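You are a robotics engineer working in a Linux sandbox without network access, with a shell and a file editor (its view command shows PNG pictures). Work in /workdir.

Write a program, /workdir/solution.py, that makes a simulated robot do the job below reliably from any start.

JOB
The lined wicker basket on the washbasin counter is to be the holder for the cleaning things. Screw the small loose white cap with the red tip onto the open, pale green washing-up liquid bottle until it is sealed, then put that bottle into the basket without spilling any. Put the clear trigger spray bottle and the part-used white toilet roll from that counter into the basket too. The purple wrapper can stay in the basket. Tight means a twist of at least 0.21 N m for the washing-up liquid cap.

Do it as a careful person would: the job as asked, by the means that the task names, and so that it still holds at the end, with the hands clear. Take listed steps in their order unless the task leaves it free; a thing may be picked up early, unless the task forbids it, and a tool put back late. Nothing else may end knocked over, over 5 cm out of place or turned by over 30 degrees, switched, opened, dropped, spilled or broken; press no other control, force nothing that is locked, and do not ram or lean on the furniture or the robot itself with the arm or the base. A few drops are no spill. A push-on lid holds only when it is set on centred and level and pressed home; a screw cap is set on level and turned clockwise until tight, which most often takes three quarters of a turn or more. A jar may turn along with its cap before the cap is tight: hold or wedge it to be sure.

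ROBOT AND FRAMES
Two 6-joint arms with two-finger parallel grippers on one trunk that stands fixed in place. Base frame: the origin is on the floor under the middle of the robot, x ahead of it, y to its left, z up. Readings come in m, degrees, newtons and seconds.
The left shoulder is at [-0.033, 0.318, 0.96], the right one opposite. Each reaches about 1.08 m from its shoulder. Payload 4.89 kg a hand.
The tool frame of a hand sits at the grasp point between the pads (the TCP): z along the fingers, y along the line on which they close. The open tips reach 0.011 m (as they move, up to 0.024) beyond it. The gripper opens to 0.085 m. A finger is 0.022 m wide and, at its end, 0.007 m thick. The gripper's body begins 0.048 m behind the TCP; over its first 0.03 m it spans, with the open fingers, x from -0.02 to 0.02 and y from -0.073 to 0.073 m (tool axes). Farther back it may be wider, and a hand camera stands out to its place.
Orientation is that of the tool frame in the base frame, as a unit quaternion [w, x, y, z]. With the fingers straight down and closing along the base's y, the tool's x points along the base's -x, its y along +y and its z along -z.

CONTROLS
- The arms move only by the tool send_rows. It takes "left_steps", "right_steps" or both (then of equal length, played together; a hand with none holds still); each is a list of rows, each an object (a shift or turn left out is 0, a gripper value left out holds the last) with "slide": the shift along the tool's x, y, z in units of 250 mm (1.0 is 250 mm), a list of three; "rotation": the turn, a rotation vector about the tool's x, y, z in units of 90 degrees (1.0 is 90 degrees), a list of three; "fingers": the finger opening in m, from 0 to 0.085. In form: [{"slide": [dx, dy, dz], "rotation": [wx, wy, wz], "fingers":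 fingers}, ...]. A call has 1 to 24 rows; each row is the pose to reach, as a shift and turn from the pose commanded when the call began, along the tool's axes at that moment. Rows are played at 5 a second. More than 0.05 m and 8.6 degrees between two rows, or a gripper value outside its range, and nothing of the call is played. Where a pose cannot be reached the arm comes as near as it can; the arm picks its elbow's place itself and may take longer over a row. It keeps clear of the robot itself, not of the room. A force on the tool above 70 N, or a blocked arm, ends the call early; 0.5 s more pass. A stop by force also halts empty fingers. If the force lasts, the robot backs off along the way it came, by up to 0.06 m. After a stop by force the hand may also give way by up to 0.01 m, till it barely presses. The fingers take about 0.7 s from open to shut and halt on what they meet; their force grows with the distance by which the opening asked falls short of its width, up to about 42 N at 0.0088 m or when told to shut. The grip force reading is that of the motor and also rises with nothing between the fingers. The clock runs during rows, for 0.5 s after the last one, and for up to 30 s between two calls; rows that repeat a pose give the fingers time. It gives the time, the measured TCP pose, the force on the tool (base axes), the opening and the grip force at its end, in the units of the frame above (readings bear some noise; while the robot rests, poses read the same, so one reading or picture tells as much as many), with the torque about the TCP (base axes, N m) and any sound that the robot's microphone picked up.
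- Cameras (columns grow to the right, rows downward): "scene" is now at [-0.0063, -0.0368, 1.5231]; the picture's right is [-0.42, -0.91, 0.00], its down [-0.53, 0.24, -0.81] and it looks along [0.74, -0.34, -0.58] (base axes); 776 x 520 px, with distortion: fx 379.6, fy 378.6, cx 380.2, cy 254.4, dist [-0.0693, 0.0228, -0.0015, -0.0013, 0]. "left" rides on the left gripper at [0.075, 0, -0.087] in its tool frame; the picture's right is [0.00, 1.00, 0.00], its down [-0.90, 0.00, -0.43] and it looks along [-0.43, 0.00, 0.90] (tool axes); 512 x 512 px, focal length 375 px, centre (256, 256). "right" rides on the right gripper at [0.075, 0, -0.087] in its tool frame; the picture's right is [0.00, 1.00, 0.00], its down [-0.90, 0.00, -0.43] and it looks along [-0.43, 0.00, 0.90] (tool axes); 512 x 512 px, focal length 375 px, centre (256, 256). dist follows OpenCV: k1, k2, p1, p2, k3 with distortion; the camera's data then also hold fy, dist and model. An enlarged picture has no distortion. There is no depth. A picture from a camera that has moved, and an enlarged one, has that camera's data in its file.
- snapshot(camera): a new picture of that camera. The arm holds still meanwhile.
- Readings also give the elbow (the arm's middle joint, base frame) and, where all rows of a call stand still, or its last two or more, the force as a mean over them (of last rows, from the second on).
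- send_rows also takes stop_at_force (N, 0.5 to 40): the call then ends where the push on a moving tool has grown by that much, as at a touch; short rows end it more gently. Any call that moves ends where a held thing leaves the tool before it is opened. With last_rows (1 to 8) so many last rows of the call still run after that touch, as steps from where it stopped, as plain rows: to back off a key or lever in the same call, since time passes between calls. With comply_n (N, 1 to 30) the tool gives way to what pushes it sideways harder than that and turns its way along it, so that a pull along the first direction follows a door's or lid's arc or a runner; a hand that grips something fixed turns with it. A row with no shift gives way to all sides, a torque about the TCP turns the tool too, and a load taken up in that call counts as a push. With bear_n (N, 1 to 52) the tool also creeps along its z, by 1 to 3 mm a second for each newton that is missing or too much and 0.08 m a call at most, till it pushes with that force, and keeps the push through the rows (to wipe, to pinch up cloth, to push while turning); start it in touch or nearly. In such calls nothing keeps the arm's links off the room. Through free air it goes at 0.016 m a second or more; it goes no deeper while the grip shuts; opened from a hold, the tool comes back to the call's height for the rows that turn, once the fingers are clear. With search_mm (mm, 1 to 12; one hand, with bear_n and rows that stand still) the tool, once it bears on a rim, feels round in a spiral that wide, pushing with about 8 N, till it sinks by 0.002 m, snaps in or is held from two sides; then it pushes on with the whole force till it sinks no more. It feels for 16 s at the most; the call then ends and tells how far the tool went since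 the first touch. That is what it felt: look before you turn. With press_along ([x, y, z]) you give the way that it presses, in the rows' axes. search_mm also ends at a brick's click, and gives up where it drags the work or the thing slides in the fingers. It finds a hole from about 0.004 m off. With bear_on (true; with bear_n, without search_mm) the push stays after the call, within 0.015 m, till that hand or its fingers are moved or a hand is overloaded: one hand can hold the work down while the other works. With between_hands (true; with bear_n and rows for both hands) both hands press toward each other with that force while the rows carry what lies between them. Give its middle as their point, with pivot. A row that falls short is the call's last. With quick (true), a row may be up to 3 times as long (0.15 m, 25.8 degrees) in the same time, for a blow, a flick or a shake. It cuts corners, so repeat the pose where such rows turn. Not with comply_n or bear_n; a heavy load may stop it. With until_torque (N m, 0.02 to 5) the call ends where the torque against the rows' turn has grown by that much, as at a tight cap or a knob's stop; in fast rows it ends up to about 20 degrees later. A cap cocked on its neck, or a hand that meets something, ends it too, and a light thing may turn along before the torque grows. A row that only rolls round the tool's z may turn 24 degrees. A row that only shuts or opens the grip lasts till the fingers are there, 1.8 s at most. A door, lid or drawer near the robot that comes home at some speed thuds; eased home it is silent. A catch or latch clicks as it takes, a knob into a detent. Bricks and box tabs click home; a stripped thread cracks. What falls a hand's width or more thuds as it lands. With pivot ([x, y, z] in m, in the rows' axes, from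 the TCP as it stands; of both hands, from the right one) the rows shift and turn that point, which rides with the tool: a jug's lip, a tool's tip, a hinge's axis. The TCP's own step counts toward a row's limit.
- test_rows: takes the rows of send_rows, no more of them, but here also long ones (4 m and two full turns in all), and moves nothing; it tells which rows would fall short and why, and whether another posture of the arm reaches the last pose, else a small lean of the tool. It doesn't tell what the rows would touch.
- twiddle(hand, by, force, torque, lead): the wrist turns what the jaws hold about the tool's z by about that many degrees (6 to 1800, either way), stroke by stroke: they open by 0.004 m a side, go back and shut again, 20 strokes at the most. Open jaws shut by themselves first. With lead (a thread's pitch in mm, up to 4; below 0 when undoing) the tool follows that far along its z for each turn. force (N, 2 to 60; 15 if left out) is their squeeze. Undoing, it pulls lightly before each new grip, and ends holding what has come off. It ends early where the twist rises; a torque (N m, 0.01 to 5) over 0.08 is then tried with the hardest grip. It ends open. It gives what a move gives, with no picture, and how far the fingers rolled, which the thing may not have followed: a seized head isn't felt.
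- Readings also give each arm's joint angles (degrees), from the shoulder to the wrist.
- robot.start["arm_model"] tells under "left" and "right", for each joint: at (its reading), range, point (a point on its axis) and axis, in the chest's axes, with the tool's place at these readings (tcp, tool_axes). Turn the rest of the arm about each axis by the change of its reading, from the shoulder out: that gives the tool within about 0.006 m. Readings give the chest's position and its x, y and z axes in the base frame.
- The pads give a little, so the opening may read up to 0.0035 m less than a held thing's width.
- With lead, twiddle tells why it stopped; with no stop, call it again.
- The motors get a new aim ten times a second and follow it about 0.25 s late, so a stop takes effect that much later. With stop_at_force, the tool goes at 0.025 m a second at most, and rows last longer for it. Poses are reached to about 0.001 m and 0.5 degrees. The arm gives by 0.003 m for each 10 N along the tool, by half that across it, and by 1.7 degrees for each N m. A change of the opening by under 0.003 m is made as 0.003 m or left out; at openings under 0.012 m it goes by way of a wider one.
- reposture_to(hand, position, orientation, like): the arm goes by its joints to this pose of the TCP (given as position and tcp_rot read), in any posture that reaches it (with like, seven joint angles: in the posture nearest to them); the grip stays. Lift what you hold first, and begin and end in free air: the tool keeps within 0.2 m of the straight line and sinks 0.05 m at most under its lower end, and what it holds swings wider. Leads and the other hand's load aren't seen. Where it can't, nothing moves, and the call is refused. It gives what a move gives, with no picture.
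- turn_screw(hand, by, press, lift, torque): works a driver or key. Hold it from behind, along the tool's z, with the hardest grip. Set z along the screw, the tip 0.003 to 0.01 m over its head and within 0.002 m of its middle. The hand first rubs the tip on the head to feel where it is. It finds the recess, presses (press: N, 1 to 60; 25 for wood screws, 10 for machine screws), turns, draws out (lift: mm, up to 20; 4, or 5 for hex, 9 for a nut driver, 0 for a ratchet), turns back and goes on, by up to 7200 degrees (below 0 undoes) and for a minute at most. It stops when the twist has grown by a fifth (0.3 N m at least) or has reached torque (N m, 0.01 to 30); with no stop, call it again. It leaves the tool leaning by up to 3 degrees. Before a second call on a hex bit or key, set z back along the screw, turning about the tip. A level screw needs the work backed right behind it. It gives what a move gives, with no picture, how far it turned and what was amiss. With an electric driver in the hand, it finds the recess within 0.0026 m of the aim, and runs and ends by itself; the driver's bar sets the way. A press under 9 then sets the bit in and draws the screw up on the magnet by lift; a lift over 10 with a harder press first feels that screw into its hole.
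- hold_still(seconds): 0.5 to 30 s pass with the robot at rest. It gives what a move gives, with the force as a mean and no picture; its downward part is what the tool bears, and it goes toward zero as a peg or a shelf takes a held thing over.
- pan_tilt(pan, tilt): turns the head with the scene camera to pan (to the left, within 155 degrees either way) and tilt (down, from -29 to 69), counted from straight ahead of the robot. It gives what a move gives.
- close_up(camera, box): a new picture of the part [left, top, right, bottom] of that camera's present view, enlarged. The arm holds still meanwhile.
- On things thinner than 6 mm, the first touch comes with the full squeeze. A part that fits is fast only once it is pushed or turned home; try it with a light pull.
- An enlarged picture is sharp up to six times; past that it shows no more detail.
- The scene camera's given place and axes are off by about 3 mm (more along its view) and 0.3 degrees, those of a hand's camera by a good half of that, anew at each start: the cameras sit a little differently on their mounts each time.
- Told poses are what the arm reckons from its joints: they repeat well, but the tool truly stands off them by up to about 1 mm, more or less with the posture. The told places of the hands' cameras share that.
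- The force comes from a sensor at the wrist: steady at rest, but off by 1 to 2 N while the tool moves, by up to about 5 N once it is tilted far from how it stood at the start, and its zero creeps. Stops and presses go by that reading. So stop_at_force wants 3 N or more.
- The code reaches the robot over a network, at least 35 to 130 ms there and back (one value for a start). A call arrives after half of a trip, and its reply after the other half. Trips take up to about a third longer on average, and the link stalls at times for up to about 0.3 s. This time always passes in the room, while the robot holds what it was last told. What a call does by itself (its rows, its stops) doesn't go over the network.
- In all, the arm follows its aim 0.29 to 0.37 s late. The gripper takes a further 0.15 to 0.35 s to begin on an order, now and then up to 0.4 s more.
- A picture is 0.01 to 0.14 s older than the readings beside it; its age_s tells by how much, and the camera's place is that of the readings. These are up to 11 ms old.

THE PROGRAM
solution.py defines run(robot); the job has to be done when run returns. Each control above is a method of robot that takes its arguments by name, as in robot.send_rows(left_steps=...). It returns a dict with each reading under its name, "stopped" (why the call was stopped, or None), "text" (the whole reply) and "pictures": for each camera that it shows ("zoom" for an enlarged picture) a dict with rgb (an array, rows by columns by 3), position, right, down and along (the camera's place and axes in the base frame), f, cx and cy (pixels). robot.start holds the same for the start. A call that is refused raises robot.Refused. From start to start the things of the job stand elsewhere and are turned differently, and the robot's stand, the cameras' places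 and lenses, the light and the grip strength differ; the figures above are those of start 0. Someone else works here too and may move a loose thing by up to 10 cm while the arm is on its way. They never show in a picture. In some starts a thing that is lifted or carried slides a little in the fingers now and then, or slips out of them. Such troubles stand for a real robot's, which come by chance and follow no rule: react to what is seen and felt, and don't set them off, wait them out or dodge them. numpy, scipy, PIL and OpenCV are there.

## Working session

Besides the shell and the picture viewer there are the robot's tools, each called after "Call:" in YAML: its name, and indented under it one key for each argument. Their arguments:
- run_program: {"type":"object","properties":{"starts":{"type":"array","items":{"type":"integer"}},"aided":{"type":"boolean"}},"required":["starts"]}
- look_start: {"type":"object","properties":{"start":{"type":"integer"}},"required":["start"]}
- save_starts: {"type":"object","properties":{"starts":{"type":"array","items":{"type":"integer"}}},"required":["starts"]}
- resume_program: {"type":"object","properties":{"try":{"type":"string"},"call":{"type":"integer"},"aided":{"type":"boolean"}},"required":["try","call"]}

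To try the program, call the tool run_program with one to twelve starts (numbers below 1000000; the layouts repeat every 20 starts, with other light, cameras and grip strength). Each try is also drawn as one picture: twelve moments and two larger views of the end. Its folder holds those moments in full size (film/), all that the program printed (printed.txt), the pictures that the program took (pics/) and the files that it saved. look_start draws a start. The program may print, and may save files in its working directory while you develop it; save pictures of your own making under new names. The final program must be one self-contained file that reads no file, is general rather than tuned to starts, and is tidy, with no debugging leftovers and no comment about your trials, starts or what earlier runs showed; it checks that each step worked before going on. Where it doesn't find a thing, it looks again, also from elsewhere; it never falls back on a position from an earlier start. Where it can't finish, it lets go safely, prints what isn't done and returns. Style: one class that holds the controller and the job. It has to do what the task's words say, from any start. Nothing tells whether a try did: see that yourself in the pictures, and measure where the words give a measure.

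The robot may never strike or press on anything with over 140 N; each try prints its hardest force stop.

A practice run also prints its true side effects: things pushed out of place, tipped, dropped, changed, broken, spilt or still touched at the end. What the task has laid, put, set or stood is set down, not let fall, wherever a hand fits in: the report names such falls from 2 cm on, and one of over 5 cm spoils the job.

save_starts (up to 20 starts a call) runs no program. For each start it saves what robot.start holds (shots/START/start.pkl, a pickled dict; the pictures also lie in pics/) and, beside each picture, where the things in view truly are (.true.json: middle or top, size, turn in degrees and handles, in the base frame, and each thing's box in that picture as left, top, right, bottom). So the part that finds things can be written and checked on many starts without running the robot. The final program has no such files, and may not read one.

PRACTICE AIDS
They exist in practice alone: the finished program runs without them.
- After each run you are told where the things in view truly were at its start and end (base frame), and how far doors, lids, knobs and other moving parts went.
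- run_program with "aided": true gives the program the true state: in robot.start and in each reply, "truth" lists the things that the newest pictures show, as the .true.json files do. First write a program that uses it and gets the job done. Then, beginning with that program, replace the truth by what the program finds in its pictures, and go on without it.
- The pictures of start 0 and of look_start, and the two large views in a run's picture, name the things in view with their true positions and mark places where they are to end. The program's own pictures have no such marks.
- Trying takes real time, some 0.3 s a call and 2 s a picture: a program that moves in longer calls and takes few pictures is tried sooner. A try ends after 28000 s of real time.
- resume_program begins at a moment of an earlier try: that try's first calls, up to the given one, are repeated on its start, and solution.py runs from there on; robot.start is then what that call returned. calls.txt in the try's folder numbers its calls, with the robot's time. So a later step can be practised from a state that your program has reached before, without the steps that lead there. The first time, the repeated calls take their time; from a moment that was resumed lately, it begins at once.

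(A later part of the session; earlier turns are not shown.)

```bash
cd /workdir && wc -l src/* && cat src/a_head.py
```

```text
  166 src/a2_vision.py
  234 src/a_head.py
   83 src/b_motion.py
  206 src/c_plan.py
   22 src/d_aided.py
   73 src/d_see.py
  272 src/e_job.py
  103 src/z_dev.py
 1159 total
"""Seals the washing-up liquid bottle and stows it, the spray bottle and the toilet roll in the basket.

The right hand does the work and its camera does the seeing.  A pose of that hand is
(x, y, z, heading, lean): the fingers lean from straight down toward the heading, in degrees.
The place of an upright thing is (x, y, z of its foot, yaw).
"""
import functools
import itertools

import cv2
import numpy as np
from scipy.sparse.csgraph import shortest_path
from scipy.spatial import cKDTree
from scipy.spatial.transform import Rotation

# The built-in furniture, as boxes (x from, x to, y from, y to, z from, z to).
COUNTER = 0.848
FURNITURE = np.array([
    (0.572, 1.2, -1.2, 0.0, 0.0, 0.828),        # cabinet; finger tips may come down to its top
    (0.897, 1.2, -1.2, 0.6, 0.0, 2.5),          # back wall
    (0.560, 1.2, -0.078, 0.6, 0.0, 2.5),        # left wall and door frame
    (0.250, 1.2, -1.2, -0.80, 0.0, 2.5),        # right wall and pull cord
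    (0.730, 1.2, -1.2, -0.508, 0.0, 0.912),     # basin
    (0.680, 1.2, -1.2, -0.520, 0.0, 0.912),
    (0.640, 1.2, -1.2, -0.545, 0.0, 0.912),
    (0.585, 1.2, -1.2, -0.590, 0.0, 0.912),
    (0.710, 1.2, -1.2, -0.640, 0.0, 1.30),      # taps
    (0.697, 1.2, -1.2, 0.0, 1.587, 2.5),        # wall rack and its brackets
    (0.800, 1.2, -1.2, 0.0, 1.560, 2.5),
    (0.100, 0.42, -0.03, 0.6, 1.0, 1.7),        # the parked left hand
])

# Each thing is a list of parts; a part is a squareness (2 is an ellipse) and a stack of
# rings (height, centre along x, half length, half width), in the thing's own axes.
SHAPES = {
    "cap": [
        (2, [(0, 0, .0126, .0126), (.0155, 0, .0126, .0126), (.024, 0, .0065, .0065), (.031, 0, .0065, .0065)]),
        (2, [(.032, 0, .0095, .0095), (.035, 0, .0095, .0095), (.039, 0, .0035, .0035), (.039, 0, 0, 0)]),
    ],
    "bottle": [
        (2, [(0, 0, .034, .0215), (.08, 0, .035, .0225), (.152, 0, .029, .019), (.167, 0, .023, .016),
             (.179, 0, .0097, .0097), (.1925, 0, .0097, .0097)]),
    ],
    "spray": [
        (2.4, [(0, .007, .04, .023), (.018, .008, .044, .0275), (.097, .008, .045, .027), (.127, .013, .038, .024),
               (.148, .016, .028, .02), (.167, .012, .02, .016), (.198, .004, .014, .014)]),
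        (2, [(.199, .004, .0155, .016), (.209, .004, .016, .016), (.239, .001, .025, .011)]),
        (2.6, [(.239, -.005, .034, .01), (.242, -.004, .042, .0145), (.25, -.005, .041, .0145),
               (.259, -.012, .03, .011), (.262, -.021, .012, .007), (.262, -.021, 0, 0)]),
        (4, [(.241, -.047, .005, .008), (.255, -.047, .005, .008), (.258, -.046, .003, .003),
             (.264, -.034, .007, .003)]),
        (2, [(.204, -.046, .002, .004), (.22, -.036, .005, .006), (.236, -.031, .007, .005)]),
    ],
    "roll": [
        (2, [(0, 0, .034, .034), (.097, 0, .034, .034), (.097, 0, .0215, .0215)]),
    ],
    "basket": [
        (8, [(0, 0, .105, .081), (.161, 0, .118, .094), (.162, 0, .119, .098), (.195, 0, .122, .097),
             (.203, 0, .112, .093), (.191, 0, .103, .079), (.011, 0, .093, .071)]),
    ],
}
NECK_TOP = 0.1925       # of the open bottle, above its foot
CAP_SET = 0.182         # foot of the cap when it is set on the neck
CAP_HOME = 0.1795       # and when it is screwed home
BASKET_FLOOR = 0.011
OVER_RIM = 0.215        # lift from the basket's floor that clears its rim
SHAPES["capped bottle"] = SHAPES["bottle"] + [
    (squareness, [(z + CAP_HOME, x, a, b) for z, x, a, b in rings]) for squareness, rings in SHAPES["cap"]]

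# Where each shape is held: the point between the pads (along its x, to the hand's left, height)
# and how far the finger tips go past it.  The roll is taken by its wall, the open bottle by its neck.
HOLDS = {
    "cap": (0, 0, .009, .007),
    "bottle": (0, 0, .1875, .005),
    "capped bottle": (0, 0, CAP_HOME + .009, .007),
    "spray": (.004, 0, .248, .012),
    "roll": (0, -.0275, .092, .009),
}
# Its width there, the opening for getting round it and the opening asked for in the grip.
WIDTH = {"cap": .025, "bottle": .0194, "capped bottle": .025, "spray": .029, "roll": .014}
OPEN = {"cap": .045, "bottle": .036, "capped bottle": .04, "spray": .05, "roll": .034}
SHUT = {"cap": 0, "bottle": .008, "capped bottle": 0, "spray": 0, "roll": .007}

# Where each thing goes in the basket (along it, across it, height) and how it may be turned there.
# The bottles stand side by side at the far end, which leaves the near end open for the hand with the roll.
BERTHS = {
    "bottle": ((.047, .038, .011), (0, 180, -10, 10, 170, 190)),
    "spray": ((.04, -.034, .011), (180, 8)),
    "roll": ((-.053, .027, .011), (0,)),
}

STOWAGE = ("bottle", "spray", "roll")

ARM_BASE = np.array([0.06, -0.42, 0.96])
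CAMERA = np.array([0.075, 0.0, -0.087])     # in the tool frame
CAMERA_TILT = 25.46                         # between its view and the fingers
UP = np.array([0.0, 0.0, 1.0, 0.0, 0.0])

PARKED = np.array([0.3, 0.07, 1.15, 0, 0])  # pose of the left hand while it waits
MEETING = np.array([0.59, -0.36, 1.15, -45])    # place where the left hand holds the bottle for the last twist
DETOURS = list(itertools.product((0.52, 0.63, 0.74), (-0.5, -0.39, -0.28)))

AMPLE, SNUG, TIGHT = 0.025, 0.01, 0.002     # room that is plenty, wanted on the way, needed at a grasp
STAND_OFF = 0.05                            # from here the hand comes straight onto a thing
LIFT = 0.02                                 # first lift of a thing, to feel that it comes along
SKIM = 0.01                                 # height at which a thing is slid over the counter
SLIP = 0.012                            # how far a thing may have shifted in the fingers
BOTTLE_WEIGHT = 2.1                     # N
REGRIP = 0.034                              # opening between two strokes on the cap
RELEASE = 0.009                             # how much wider than a thing the fingers open to leave it
TWIST = 0.32                                # N m; the cap is tight from 0.21 on


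def wrap(angle, period=360):
    return (angle + period / 2) % period - period / 2


def spin(yaw):
    c, s = np.cos(np.radians(yaw)), np.sin(np.radians(yaw))
    return np.array([[c, -s, 0], [s, c, 0], [0, 0, 1]])


def tool_axes(poses):
    """The rotation matrices of one pose or of many."""
    heading, lean = np.radians(poses[..., 3]), np.radians(poses[..., 4])
    y = np.stack([-np.sin(heading), np.cos(heading), 0 * heading], -1)
    z = np.stack([np.sin(lean) * np.cos(heading), np.sin(lean) * np.sin(heading), -np.cos(lean)], -1)
    return np.stack([np.cross(y, z), y, z], -1)


def backed(poses, distance):
    """Poses drawn back along the fingers."""
    poses = np.array(poses, float)
    poses[..., :3] -= distance * tool_axes(poses)[..., 2]
    return poses


def between(start, end, step, turn):
    """Poses from start to end, both included, at most step metres and turn degrees apart."""
    change = end - start
    count = max(np.linalg.norm(change[:3]) / step, np.linalg.norm(change[3:]) / turn, 1)
    return np.linspace(start, end, int(np.ceil(count)) + 1)


def outline(part, around):
    """The rings of a part as points, indexed by ring, then by the way round it."""
    squareness, rings = part
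    angle = np.linspace(0, 2 * np.pi, around, endpoint=False)
    c, s = np.cos(angle), np.sin(angle)
    scale = (np.abs(c) ** squareness + np.abs(s) ** squareness) ** (-1 / squareness)
    return np.array([np.stack([x + a * c * scale, b * s * scale, z + 0 * c], -1) for z, x, a, b in rings])


@functools.lru_cache(None)
def skin(shape, spacing):
    """Points all over the surface of a shape."""
    points = []
    for part in SHAPES[shape]:
        rings = outline(part, max(8, int(7 * max(ring[2] for ring in part[1]) / spacing)))
        for low, high in zip(rings, rings[1:]):
            count = int(np.linalg.norm(high - low, axis=1).max() / spacing) + 1
            points.append(np.linspace(low, high, count, endpoint=False).reshape(-1, 3))
        points.append(rings[-1])
    return np.vstack(points)


def finger_reach(opening):
    """How far the finger tips stand out past the TCP."""
    return np.sqrt(0.0572 ** 2 - (0.0371 - (0.085 - opening) / 2) ** 2) - 0.0325


def hold_pose(shape, place, heading, lean):
    """The pose in which the hand holds a shape that stands at a place."""
    along, aside, height, past = HOLDS[shape]
    point = place[:3] + spin(place[3]) @ (along, 0, height) + spin(heading) @ (0, aside, 0)
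    return backed(np.r_[point, heading, lean], finger_reach(WIDTH[shape]) - past)


def carried(place, grasp, places):
    """The poses that bring a thing, taken in its place at a grasp, to other places."""
    offset = (grasp[:3] - place[:3]) @ spin(place[3])
    return np.array([np.r_[new[:3] + spin(new[3]) @ offset, wrap(grasp[3] + new[3] - place[3]), grasp[4]]
                     for new in places])


def merit(poses, room):
    """Room counts until there is enough of it; then the plainer pose is the better."""
    return room.clip(None, 0.015) - 3e-5 * np.abs(poses[:, 4]) - 1e-5 * np.abs(poses[:, 3])


def hand_balls(opening):
    """The gripper and its camera as balls (x, y, z, radius) in the tool frame."""
    tip, half = finger_reach(opening), opening / 2
    swing = np.radians(46 * (0.085 - opening) / 0.085 - 7)
    knuckle = (half + .0257, tip - .051)
    joint = (.0306 + .0317 * np.cos(swing), .0317 * np.sin(swing) - .0836)
    links = [((half + .0035, tip - .0035), (half + .0035, tip - .034), .0035, (-.0075, 0, .0075)),
             ((half + .008, tip - .03), knuckle, .007, (-.0065, .0065)),
             (knuckle, joint, .007, (-.0065, .0065)),
             (joint, (.0306, -.0836), .008, (-.0065, .0065)),
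             ((half + .008, tip - .048), (.0127, -.0775), .007, (-.013, .013))]
    balls = [(x, side * y, z, radius) for start, end, radius, rows in links
             for y, z in np.linspace(start, end, 5) for x in rows for side in (-1, 1)]
    balls += [(.025 * np.cos(a), .025 * np.sin(a), -.094, .013) for a in np.arange(8) * np.pi / 4]
    balls += [(0, 0, -.068, .02)] + [(0, 0, z, .04) for z in np.linspace(-.125, -.25, 6)]
    balls += [(-.042, y, z, .013) for y in (-.004, .004) for z in (-.086, -.113)]
    balls += [(.082 + x, y, z - .096, .009) for x in (-.009, .009) for y in (-.007, .007) for z in (-.013, .013)]
    balls += [(x, 0, -.115, .01) for x in (.045, .06)]
    return np.array(balls)


def arm_balls(poses):
    """The wrist and forearm as balls for each pose, and whether the arm can take that pose."""
    axes = tool_axes(poses)
    along = axes[:, :, 2]
    wrist = poses[:, :3] - 0.242 * along - ARM_BASE
    pan = np.arctan2(wrist[:, 1], wrist[:, 0]) - np.arcsin(0.134 / np.hypot(*wrist[:, :2].T).clip(0.14))
    out = np.stack([np.cos(pan), np.sin(pan), 0 * pan], -1)
    side = np.cross((0, 0, 1), out)
    link = np.cross(along, side)
    link /= np.linalg.norm(link, axis=1, keepdims=True)
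    knee = wrist - 0.1 * link
    radial, height = (knee * out).sum(1), knee[:, 2]
    span = np.hypot(radial, height)
    rise = np.arctan2(height, radial) + np.arccos(((span ** 2 + 0.425 ** 2 - 0.392 ** 2) / (0.85 * span)).clip(-1, 1))
    elbow = 0.425 * (np.cos(rise)[:, None] * out + np.outer(np.sin(rise), (0, 0, 1))) + 0.007 * side
    fore = knee - 0.127 * side
    centres = np.concatenate([[wrist - 0.02 * along], np.linspace(wrist, knee, 4), np.linspace(knee, fore, 4)[1:],
                              np.linspace(fore, elbow, 10)]).swapaxes(0, 1) + ARM_BASE
    radii = np.r_[np.full(8, 0.046), np.full(10, 0.054)]
    able = (span < 0.806) & (span > 0.25) & (np.abs(poses[:, 3]) < 180) & (-(link * axes[:, :, 0]).sum(1) > -0.97)
    return centres, radii, able
```

```bash
cd /workdir && cat src/e_job.py
```

```text
    # ------------------------------------------------------------------ handling

    def take(self, name, grasp):
        """Takes hold of a thing where it stands."""
        shape = self.shape(name)
        self.grip(OPEN[shape])
        self.travel(backed(grasp, STAND_OFF))
        grasp = grasp + self.confirm(name)
        self.move(backed(grasp, STAND_OFF - 0.005))
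        if self.feel(grasp, 5):
            self.move(backed(grasp, STAND_OFF))
            raise RuntimeError(f"the fingers met something on their way onto the {name}")
        if not (self.grip(SHUT[shape]) and -0.01 < self.opening() - WIDTH[shape] < 0.005):
            self.grip(OPEN[shape])
            self.move(backed(grasp, STAND_OFF))
            raise RuntimeError(f"the fingers missed the {name}")
        self.held, self.trail = (name, self.pose()), []
        print("  took", name, self.state["time"], self.state["right_grip_width"], self.state["right_grasp_force"], self.state["right_ft_force"])  # DEV

    def lift(self):
        """Raises what the hand has just taken straight up, gently at first."""
        name, grasp = self.held
        self.move(grasp + LIFT * UP, 0.008)
        self.check_held()
        self.trail.append(self.pose())
        self.move(self.above(grasp, self.balls(), self.obstacles(name)), 0.018)
        self.check_held()

    def check_held(self):
        if not self.gripping():
            raise RuntimeError(f"the {self.held[0]} has slipped out of the fingers")

    def let_go(self):
        """Opens the fingers and notes where the thing that they held has been left."""
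        name, grasp = self.held
        pose, place = self.pose(), self.places[name]
        place[:2] = pose[:2] + (spin(pose[3] - grasp[3]) @ (place[:3] - grasp[:3]))[:2]
        place[3] += pose[3] - grasp[3]
        self.grip(WIDTH[self.shape(name)] + RELEASE)
        self.held = None

    def set_down(self):
        """Lowers what the hand holds until it stands, and leaves it there."""
        name, grasp = self.held
        if self.gripping():
            self.feel(self.pose() + (grasp[2] - SLIP - self.pose()[2]) * UP, 3, 0.002)
        self.let_go()
        self.grip(OPEN[self.shape(name)])
        self.move(backed(self.pose(), STAND_OFF))

    def put_back(self):
        """Carries what the hand holds back the way it came."""
        while self.trail and self.gripping():
            self.move(self.trail.pop(), 0.018)
        self.set_down()

    def slide(self, name, grasp, way):
        """Moves a thing just above the counter along a way."""
        self.take(name, grasp)
        for corner in way + (self.held[1] - grasp):
            self.move(corner, 0.008)
            self.check_held()
        self.set_down()

    def make_room(self, name, ready):
        """Slides a thing to where ready() holds; or else first one that is in the way of that."""
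        def plans(least):
            yield self.rearrangement(name, ready, least)
            for other in ("spray", "roll", "bottle"):
                if other != name and not self.stowed(other):
                    place = self.places.pop(other)
                    in_the_way = opens_up(least + 0.002)
                    self.places[other] = place
                    if in_the_way:
                        yield self.rearrangement(other, lambda: spares_cap() and opens_up(least + 0.002), least)

        def opens_up(least):
            return ready() or self.rearrangement(name, ready, least)

        def spares_cap():
            return self.capped or name == "cap" or self.cap_grasp() is not None

        plan = next(filter(None, itertools.chain(plans(0.006), plans(0.0025))), None)
        if plan is None:
            raise RuntimeError(f"the hand has no room at the {name}")
        self.slide(*plan)

    # ------------------------------------------------------------------ the job

    def tap(self, aim):
        """Lowers the cap until it lands and raises it a little.  Tells how low it got and what then hung on it,
        in units that make each grow by one when the cap gets past the rim and the thread catches."""
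        self.play([aim + (self.pose()[2] - aim[2]) * UP])
        if not self.feel(aim - (NECK_TOP - CAP_SET + SLIP) * UP, 3, 0.002):
            return None
        self.check_held()
        landing = self.pose()
        self.play([landing + 0.005 * UP])
        force = self.call("hold_still", seconds=1)["right_ft_force"][2]
        print("   tap", (1000 * (landing - aim)[:3]).round(1), force)  # DEV
        return -np.array([landing[2] / (NECK_TOP - CAP_SET), force / BOTTLE_WEIGHT])

    def set_cap_on(self, heading):
        """Takes the cap, feels the rim of the neck with it and tries round about until it goes past that."""
        self.take("cap", self.cap_grasp())
        self.lift()
        over = np.r_[self.places["bottle"][:2], self.held[1][2] + NECK_TOP, heading, 0]
        self.travel(over + 0.055 * UP)
        self.check_held()
        over += self.confirm("bottle")
        self.move(over + SLIP * UP)
        rim = []
        for reach, bearing in [(0.007, heading)] + [(0.00075 * np.sqrt(n), 137.5 * n) for n in range(100)]:
            felt = self.tap(over + reach * np.r_[spin(bearing)[:, 0], 0, 0])
            if felt is None:
                break
            if rim and sum(felt - np.median(rim[-3:], 0)) > 1.1:
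                print("  taps", len(rim), (felt - np.median(rim[-3:], 0)).round(2), "spread", np.ptp(rim, axis=0).round(2))  # DEV
                self.feel(self.pose() - SLIP * UP, 3, 0.002)
                self.places["bottle"][:2] = self.pose()[:2]
                del self.places["cap"]
                self.capped, self.held = True, None
                return
            rim.append(felt)
        self.move(self.pose() + 0.04 * UP)
        raise RuntimeError("the cap did not go onto the neck")

    def bear(self, press, turns=(0, 0, 0), **options):
        """Presses on the cap and turns it clockwise through the given angles; tells what stopped that."""
        pose = self.pose()
        return self.play([np.r_[pose[:3], pose[3] - turn, 0] for turn in turns], bear_n=press, **options)

    def screw_down(self, first, last):
        """Turns the cap in strokes between two headings until it begins to bite or the bottle to walk.
        The press on the cap keeps the bottle from turning along."""
        start = self.places["bottle"].copy()
        for turned in range(0, 480, first - last):
            self.grip(REGRIP)
            foot = max(CAP_SET - 0.003 * turned / 360, CAP_HOME)
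            self.move(hold_pose("cap", self.places["bottle"] + (0, 0, foot, 0), first, 0))
            on_cap = self.grip(0) and abs(self.opening() - WIDTH["cap"]) < 0.004
            if not on_cap:
                break
            self.bear(16)
            bites = self.bear(16, np.arange(5, first - last + 1, 5), until_torque=0.09)
            print("  stroke", round(turned + first - self.pose()[3]), self.pose().round(4), bool(bites), self.state["right_grasp_force"])  # DEV
            self.bear(1, (0,) * 5)
            self.places["bottle"][:2] = self.pose()[:2]
            if bites or np.linalg.norm(self.places["bottle"] - start) > 0.006:
                break
        self.grip(OPEN["capped bottle"])
        self.move(backed(self.pose(), STAND_OFF))
        if not on_cap:
            raise RuntimeError("the cap is not between the fingers")
        self.run_down = True

    def screw_on(self):
        if not self.capped and self.cap_grasp() is None:
            return self.make_room("cap", lambda: self.cap_grasp() is not None)
        arc = self.screwing_arc()
        print("  arc", arc)  # DEV
        if arc is None:
            return self.make_room("bottle", lambda: self.screwing_arc(0.01))
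        if not self.capped:
            self.set_cap_on(arc[0])
        else:
            self.grip(REGRIP)
            self.travel(hold_pose("cap", self.places["bottle"] + (0, 0, CAP_SET + STAND_OFF, 0), arc[0], 0))
            self.confirm("bottle")
        self.screw_down(*arc)

    def twists(self):
        """What each wrist feels about the upright through the meeting place."""
        return np.array([self.state[hand + "_moment"][2] + np.cross(self.tool(hand)[0] - MEETING[:3],
                         self.state[hand + "_ft_force"])[2] for hand in ("right", "left")])

    def twist_stroke(self, stroke, zero):
        """Turns the cap by small steps and takes it anew at the first; tells whether it got tight."""
        for pose in stroke[1:]:
            self.play([pose] * 2)
            twist = (self.twists() - zero) * (1, -1)
            print("   twist", twist.round(3), self.pose()[3].round(1), self.state["right_ft_force"], self.state["left_grip_width"])  # DEV
            tight = self.gripping() and twist.mean() > TWIST and twist.min() > 0.75 * TWIST
            if tight:
                break
        self.grip(REGRIP)
        self.move(stroke[0])
        self.grip(0)
        print("  regrip", self.state["right_grip_width"], self.state["left_grip_width"], self.state["right_ft_force"], self.state["left_ft_force"])  # DEV
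        return tight

    def tighten(self):
        """Gives the body of the bottle to the left hand and twists the cap tight with the right."""
        stroke, body = self.last_stroke(self.held[1]), np.r_[MEETING + (0, 0, 0.075, 0), 90]
        self.travel(stroke[0])
        self.check_held()
        self.move(backed(body, 0.1), hand="left")
        if self.feel(backed(body, 0.004), 5, hand="left"):
            raise RuntimeError("the left hand met something on its way round the bottle")
        zero = np.mean([self.call("hold_still", seconds=0.5) and self.twists() for _ in range(3)], 0)
        print("  zero", zero, self.state["right_ft_force"], self.state["left_ft_force"], self.pose(), self.pose("left"))  # DEV
        if not self.grip(0.041, "left"):
            self.run_down = False
            raise RuntimeError("the bottle has not come along with its cap")
        print("  left", self.state["left_grip_width"], self.state["left_grasp_force"], self.twists() - zero, self.state["right_ft_force"], self.state["left_ft_force"])  # DEV
        self.sealed = any(self.twist_stroke(stroke, zero) for _ in range(10))
        self.park()
        if not self.sealed:
            raise RuntimeError("the cap does not get tight")

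    def park(self):
        """Takes the left hand off the bottle, if it is there, and out of the way."""
        if self.pose("left")[4] > 80:
            self.grip(0.085, "left")
            self.move(backed(self.pose("left"), 0.1), hand="left")
        if np.linalg.norm(self.pose("left")[:3] - PARKED[:3]) > 0.01:
            self.move(PARKED, hand="left")

    def stow(self, name):
        grasp = self.stow_grasp(name)
        print("  grasp", name, grasp)  # DEV
        if grasp is None:
            return self.make_room(name, lambda: len(self.grasps(name, (10, 30))[0]) and self.stow_grasp(name) is not None)
        self.take(name, grasp)
        self.lift()
        print("  lifted", (self.pose() - self.held[1])[2].round(3), self.state["right_grip_width"], self.state["right_grasp_force"], self.state["right_ft_force"])  # DEV
        if not self.sealed:
            self.tighten()
        goal, room = self.delivery(name, self.held[1], self.berths(name), self.obstacles(name))
        print("  goal", round(room, 4), goal)  # DEV
        if room < -0.002:
            raise RuntimeError(f"the hand has no room in the basket for the {name}")
        self.travel(goal + OVER_RIM * UP)
        self.check_held()
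        self.feel(goal - SLIP * UP, 5)
        print("  down", self.pose() - goal, self.state["right_ft_force"], self.state["right_grip_width"])  # DEV
        if self.gripping() and self.pose()[2] > goal[2] + 2 * SLIP:
            self.move(goal + OVER_RIM * UP, 0.012)
            raise RuntimeError(f"the {name} was held up on its way into the basket")
        self.let_go()
        self.move(self.pose() + 0.06 * UP, 0.008)

    def undone(self):
        steps = [] if self.sealed else ["the cap is not screwed tight"]
        return steps + [f"the {name} is not in the basket" for name in STOWAGE if not self.stowed(name)]

    def run(self):
        troubles = 0
        for round_ in range(40):
            try:
                self.park()
                if self.held:
                    self.put_back()
                if troubles > 8 or round_ > 24:
                    break
                self.survey()
                if not self.undone():
                    break
                if not self.run_down:
                    self.screw_on()
                else:
                    self.stow(next(name for name in STOWAGE if not (self.sealed and self.stowed(name))))
            except (RuntimeError, self.robot.Refused) as trouble:
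                print("Trouble:", trouble)
                print("Trouble at", self.state["time"], self.pose().round(3))  # DEV
                troubles += 1
        print("Not done: " + "; ".join(self.undone()) if self.undone() else "Done.")


def run(robot):
    CleaningThings(robot).run()
```

```bash
cd /workdir && cat src/b_motion.py && cat src/c_plan.py
```

```text
class CleaningThings:
    """The controller of the right hand and the job that it does."""

    def __init__(self, robot):
        self.robot = robot
        self.state = robot.start
        self.places = {}
        self.doubted = []           # places at which a close view did not show the thing
        self.capped = False         # the cap sits on the neck,
        self.run_down = False       # is screwed down as far as the bottle stands still for it,
        self.sealed = False         # and is tight
        self.held = None            # the name of a thing and the pose at which it was taken
        self.trail = []             # the poses through which that thing has been carried
        self.openings = {"left": 0.085, "right": 0.085}

    # ------------------------------------------------------------------ motion

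    def call(self, control, **arguments):
        self.state = getattr(self.robot, control)(**arguments)
        return self.state

    def tool(self, hand="right"):
        w, x, y, z = self.state[hand + "_tcp_rot"]
        return np.array(self.state[hand + "_position"]), Rotation.from_quat((x, y, z, w)).as_matrix()

    def pose(self, hand="right"):
        position, axes = self.tool(hand)
        heading = np.degrees(np.arctan2(-axes[0, 1], axes[1, 1]))
        return np.r_[position, heading, np.degrees(np.arctan2(axes[:, 2] @ spin(heading)[:, 0], -axes[2, 2]))]

    def play(self, poses, hand="right", **options):
        """Sends the hand through poses; tells why it was stopped, if it was."""
        for first in range(0, len(poses), 24):
            position, axes = self.tool(hand)
            rows = [{"slide": ((pose[:3] - position) @ axes / 0.25).tolist(),
                     "rotation": (Rotation.from_matrix(axes.T @ tool_axes(pose)).as_rotvec(degrees=True) / 90).tolist()}
                    for pose in poses[first:first + 24]]
            if self.call("send_rows", **{hand + "_steps": rows}, **options)["stopped"]:
                return self.state["stopped"]
        return None

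    def move(self, goal, step=0.025, hand="right"):
        """Goes straight to a pose, easing in and out."""
        start = self.pose(hand)
        share = np.linspace(0, 1, len(between(start, goal, step, 5)) + 1)[1:, None]
        stopped = self.play(start + (goal - start) * share ** 2 * (3 - 2 * share), hand)
        if stopped or np.linalg.norm(self.pose(hand)[:3] - goal[:3]) > 0.006:
            raise RuntimeError(f"the hand was held up on its way ({stopped})")

    def feel(self, goal, force, step=0.005, hand="right"):
        """Creeps straight toward a pose; tells whether something stopped the hand."""
        return bool(self.play(between(self.pose(hand), goal, step, 2)[1:], hand, stop_at_force=force))

    def grip(self, opening, hand="right"):
        """Sets the fingers; tells whether they have stopped on something."""
        self.openings[hand] = opening
        self.call("send_rows", **{hand + "_steps": [{"fingers": opening}]})
        return self.gripping(hand)

    def gripping(self, hand="right"):
        return self.state[hand + "_grip_width"] > max(self.openings[hand] + 0.0015, 0.006)

    def opening(self):
        return np.clip(self.state["right_grip_width"], 0, 0.085)

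    def balls(self):
        """The hand as it is now, with what it holds."""
        return np.vstack([hand_balls(self.opening())] + ([self.load(*self.held)] if self.held else []))

    def travel(self, goal):
        """Goes to a pose round all that is known to be in the way."""
        start, balls, obstacles = self.pose(), self.balls(), self.obstacles(*(self.held or ())[:1])
        way = self.route(start, goal, balls, obstacles)
        if way is None:
            vias = [np.r_[x, y, z, end[3:]] for end in (start, goal) for x, y in (end[:2], *DETOURS)
                    for z in (end[2] + 0.03, 1.2, 1.28, 1.34)]
            way = self.route(start, goal, balls, obstacles, vias, TIGHT)
        if way is None:
            raise RuntimeError("there is no clear way for the hand")
        for start, corner in zip(way, way[1:]):
            self.trail.append(start)
            self.move(corner, 0.018 if self.held else 0.028)

    # ------------------------------------------------------------------ planning

    def shape(self, name):
        return "capped bottle" if name == "bottle" and self.capped else name

    def surface(self, name, place, spacing=0.012, above=0.0):
        """Points on a thing that stands at a place, from some height on."""
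        points = skin(self.shape(name), spacing)
        return points[points[:, 2] >= above] @ spin(place[3]).T + place[:3]

    def obstacles(self, *without):
        points = [self.surface(name, place, 0.004) for name, place in self.places.items() if name not in without]
        return cKDTree(np.vstack([np.zeros(3)] + points))

    def load(self, name, grasp):
        """A thing taken at a grasp, as balls in the tool frame, less the foot that it may stand on."""
        points = self.surface(name, self.places[name], above=0.008)
        return np.column_stack([(points - grasp[:3]) @ tool_axes(grasp), np.zeros(len(points))])

    @staticmethod
    def room_at(points, radii, obstacles):
        """The free room round balls, counted up to AMPLE."""
        flat, radii = points.reshape(-1, 3), np.broadcast_to(radii, points.shape[:-1]).ravel()
        room = np.full(len(flat), np.inf)
        for box in FURNITURE:
            out = np.maximum(box[0::2] - flat, flat - box[1::2])
            room = np.minimum(room, np.linalg.norm(out.clip(0), axis=1) + out.max(1).clip(None, 0))
        for group, radius in ((radii <= 0.02, 0.02), (radii > 0.02, 0.055)):
            near = obstacles.query(flat[group], distance_upper_bound=radius + AMPLE)[0]
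            room[group] = np.minimum(room[group], near)
        return (room - radii).clip(None, AMPLE).reshape(points.shape[:-1])

    def clearance(self, poses, balls, obstacles):
        """The least room round the arm and the balls on the tool, per pose; -1 where out of reach."""
        poses = np.atleast_2d(poses)
        centres, radii, able = arm_balls(poses)
        room = np.full(len(poses), -1.0)
        if able.any():
            carried = balls[:, :3] @ tool_axes(poses[able]).swapaxes(1, 2) + poses[able, None, :3]
            room[able] = self.room_at(np.concatenate([carried, centres[able]], 1),
                                      np.r_[balls[:, 3], radii], obstacles).min(1)
        return room

    def route(self, start, goal, balls, obstacles, vias=None, wanted=SNUG):
        """Corner poses of a short, roomy way from start to goal, or None."""
        if vias is None:
            vias = [backed(end, back) + rise * UP for end in (start, goal)
                    for rise, back in ((0.06, 0), (0.14, 0), (0.215, 0), (0.28, 0), (0, 0.08))]
            vias += [np.r_[0.5, -0.38, height, end[3:]] for end in (start, goal) for height in (1.2, 1.36)]
        nodes = np.array([start, goal] + list(vias))
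        room = self.clearance(nodes, balls, obstacles)
        least = min(room[0], room[1], wanted) - 0.0015
        nodes = nodes[room >= least]
        unchecked = set(itertools.combinations(range(len(nodes)), 2))
        cost = np.zeros((len(nodes), len(nodes)))
        for i, j in unchecked:
            cost[i, j] = 0.02 + np.linalg.norm((nodes[i] - nodes[j]) * (1, 1, 1, 0.002, 0.002))
        while True:
            lengths, before = shortest_path(cost, directed=False, indices=1, return_predecessors=True)
            if np.isinf(lengths[0]):
                return None
            way = [0]
            while way[-1] != 1:
                way.append(before[way[-1]])
            fresh = unchecked & {(min(pair), max(pair)) for pair in zip(way, way[1:])}
            if not fresh:
                return nodes[way]
            unchecked -= fresh
            for i, j in fresh:
                room = self.clearance(between(nodes[i], nodes[j], 0.008, 4), balls, obstacles)
                crowding = ((1 - room / AMPLE) ** 2).sum()
                cost[i, j] = cost[i, j] + 0.1 * crowding if room.min() >= least else 0

    def above(self, grasp, balls, obstacles):
        """The pose straight over a grasp that lifts a thing clear of its neighbours, or the highest with room."""
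        poses = between(grasp + LIFT * UP, grasp + OVER_RIM * UP, 0.01, 5)
        room = self.clearance(poses, balls, obstacles)
        return poses[np.argmax(np.r_[room[1:], -1] < min(room[0], SNUG) - 0.001)]

    def grasp_room(self, name, poses, obstacles):
        """The least room round the hand as it comes onto a thing and shuts, per pose."""
        width, opening = WIDTH[self.shape(name)], OPEN[self.shape(name)]
        room = self.clearance(poses, hand_balls(opening), obstacles)
        for back, gap in ((0, width), (STAND_OFF / 2, opening), (STAND_OFF, opening)):
            good = room > 0
            room[good] = np.minimum(room[good], self.clearance(backed(poses[good], back), hand_balls(gap), obstacles))
        return room

    def grasps(self, name, leans):
        """Poses in which a thing can be taken where it stands and the room that each has, best first."""
        place = self.places[name]
        headings = wrap(place[3] + np.array([0, 180])) if name == "spray" else np.arange(-160, 161, 10)
        poses = np.array([hold_pose(self.shape(name), place, heading, lean) for heading in headings for lean in leans])
        room = self.grasp_room(name, poses, self.obstacles(name))
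        order = [i for i in np.argsort(-merit(poses, room)) if room[i] > TIGHT]
        return poses[order], room[order]

    def cap_grasp(self):
        poses, room = self.grasps("cap", (0,))
        return poses[0] if len(poses) and room[0] > 0.004 else None

    def screwing_arc(self, least=0.006):
        """The first and last heading of a stroke on the cap that has the least room or more, or None."""
        headings = np.arange(160, -161, -10)
        seat = self.places["bottle"] + (0, 0, CAP_HOME - 0.003, 0)
        poses = np.array([hold_pose("cap", seat, heading, 0) for heading in headings])
        balls, obstacles = hand_balls(REGRIP), self.obstacles("bottle", "cap")
        room = np.minimum(self.clearance(poses, balls, obstacles), self.clearance(poses + 0.03 * UP, balls, obstacles))
        arcs = [(min(room[i:i + n + 1].min(), 0.012) + 6e-4 * n - 2e-6 * abs(headings[i] + headings[i + n]),
                 headings[i], headings[i + n])
                for n in range(5, 10) for i in range(len(headings) - n) if room[i:i + n + 1].min() >= least]
        return max(arcs)[1:] if arcs else None

    def free_spots(self, name):
        """Places on the counter where a thing would stand clear of the others, nearest first."""
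        here, obstacles = self.places[name], self.obstacles(name)
        spots = [np.array([x, y, COUNTER, here[3]]) for x in np.arange(0.615, 0.87, 0.015)
                 for y in np.arange(-0.51, -0.1, 0.015)]
        for spot in sorted(spots, key=lambda spot: np.linalg.norm(spot[:2] - here[:2])):
            if not self.in_basket(spot[:3]) and self.room_at(self.surface(name, spot), 0, obstacles).min() > 0.012:
                yield spot

    def slide_plan(self, name, grasps, spot, least):
        """A grasp and a way to slide a thing just above the counter to a spot, or None."""
        obstacles, (poses, room) = self.obstacles(name), grasps
        shift = np.r_[spot[:2] - self.places[name][:2], 0, 0, 0]
        room = np.minimum(room, self.grasp_room(name, poses + shift, obstacles))
        for i in [i for i in np.argsort(-merit(poses, room)) if room[i] >= least][:3]:
            start = poses[i] + SKIM * UP
            vias = [start + share * shift + (dx, dy, 0, 0, 0) for share in (0.2, 0.8)
                    for dx in (-0.025, 0, 0.025) for dy in (-0.025, 0, 0.025)]
            balls = np.vstack([hand_balls(WIDTH[self.shape(name)]), self.load(name, poses[i])])
            way = self.route(start, start + shift, balls, obstacles, vias)
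            if way is not None:
                return name, poses[i], way
        return None

    def rearrangement(self, name, ready, least):
        """A plan to slide a thing to where ready() holds, or None."""
        here = self.places[name]
        poses, room = self.grasps(name, (0, 10, 20, 30, 45))
        grasps, tries = (poses[room >= least], room[room >= least]), 0
        for spot in self.free_spots(name) if len(grasps[0]) else ():
            self.places[name] = spot
            helps = ready()
            self.places[name] = here
            if helps:
                plan, tries = self.slide_plan(name, grasps, spot, least), tries + 1
                if plan or tries == 8:
                    return plan
        return None

    def berths(self, name):
        """Places in the basket for a thing, each with the room round it."""
        basket, obstacles = self.places["basket"], self.obstacles(name)
        middle, yaws = BERTHS[name]
        offsets = sorted(itertools.product((0, -.004, .004), (0, -.004, .004), (0,)), key=np.linalg.norm)
        places, rooms = [], []
        for yaw in basket[3] + np.array(yaws):
            centre = basket[:3] - spin(yaw) @ (SHAPES[name][0][1][0][1], 0, 0)
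            spots = [np.r_[centre + spin(basket[3]) @ np.add(middle, offset), yaw] for offset in offsets]
            room = np.array([self.room_at(self.surface(name, spot, above=0.012), 0, obstacles).min() for spot in spots])
            if name == "roll":
                places += [spot + (0, 0, 0, turn) for spot in spots for turn in range(0, 360, 4)]
                rooms += list(np.repeat(room, 90))
            else:
                best = np.argmax(room.clip(None, 0.007))
                places.append(spots[best])
                rooms.append(room[best])
        return np.array(places), np.array(rooms)

    def delivery(self, name, grasp, berths, obstacles):
        """The best pose for setting a thing that was taken at a grasp into a berth, and its room."""
        places, room = berths
        poses = carried(self.places[name], grasp, places)
        room = np.where(arm_balls(poses + (OVER_RIM + 0.015) * UP)[2], room + 0.006, -1)
        balls = hand_balls(WIDTH[self.shape(name)] + RELEASE)
        for rise in (0, 0.025, 0.05, OVER_RIM):
            good = room > 0
            room[good] = np.minimum(room[good], self.clearance(poses[good] + rise * UP, balls, obstacles))
        best = np.argmax(room - 1e-5 * np.abs(poses[:, 3]))
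        return poses[best], room[best]

    def last_stroke(self, grasp):
        """The poses in which the cap is twisted at the meeting place, if the bottle is taken at a grasp."""
        place = self.places["bottle"]
        yaw = MEETING[3] + 180 * (abs(wrap(grasp[3] - place[3] + MEETING[3] - 45)) > 90)
        return carried(place, grasp, [np.r_[MEETING[:3], yaw - turn] for turn in range(0, 46, 3)])

    def stow_grasp(self, name):
        """The grasp that leaves most room on the counter and in the basket, with a way between, or None."""
        poses, room = self.grasps(name, (-5, 0, 5, 10) if name == "roll" else (0, 10, 20, 30, 40, 50))
        berths, obstacles = self.berths(name), self.obstacles(name)
        best, choice, tried = 0, None, set()
        for pose, worth in zip(poses, merit(poses, room)):
            if worth > best and (name != "roll" or pose[4] not in tried) and arm_balls(pose[None] + 0.24 * UP)[2]:
                tried.add(pose[4])
                goal, there = self.delivery(name, pose, berths, obstacles)
                if there > best + 0.0005:
                    balls = np.vstack([hand_balls(WIDTH[self.shape(name)]), self.load(name, pose)])
                    meeting = [] if self.sealed else [self.last_stroke(pose)[0]]
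                    stops = [self.above(pose, balls, obstacles)] + meeting + [goal + OVER_RIM * UP]
                    if all(self.route(*leg, balls, obstacles) is not None for leg in zip(stops, stops[1:])):
                        best, choice = min(worth, there), pose
        return choice
```

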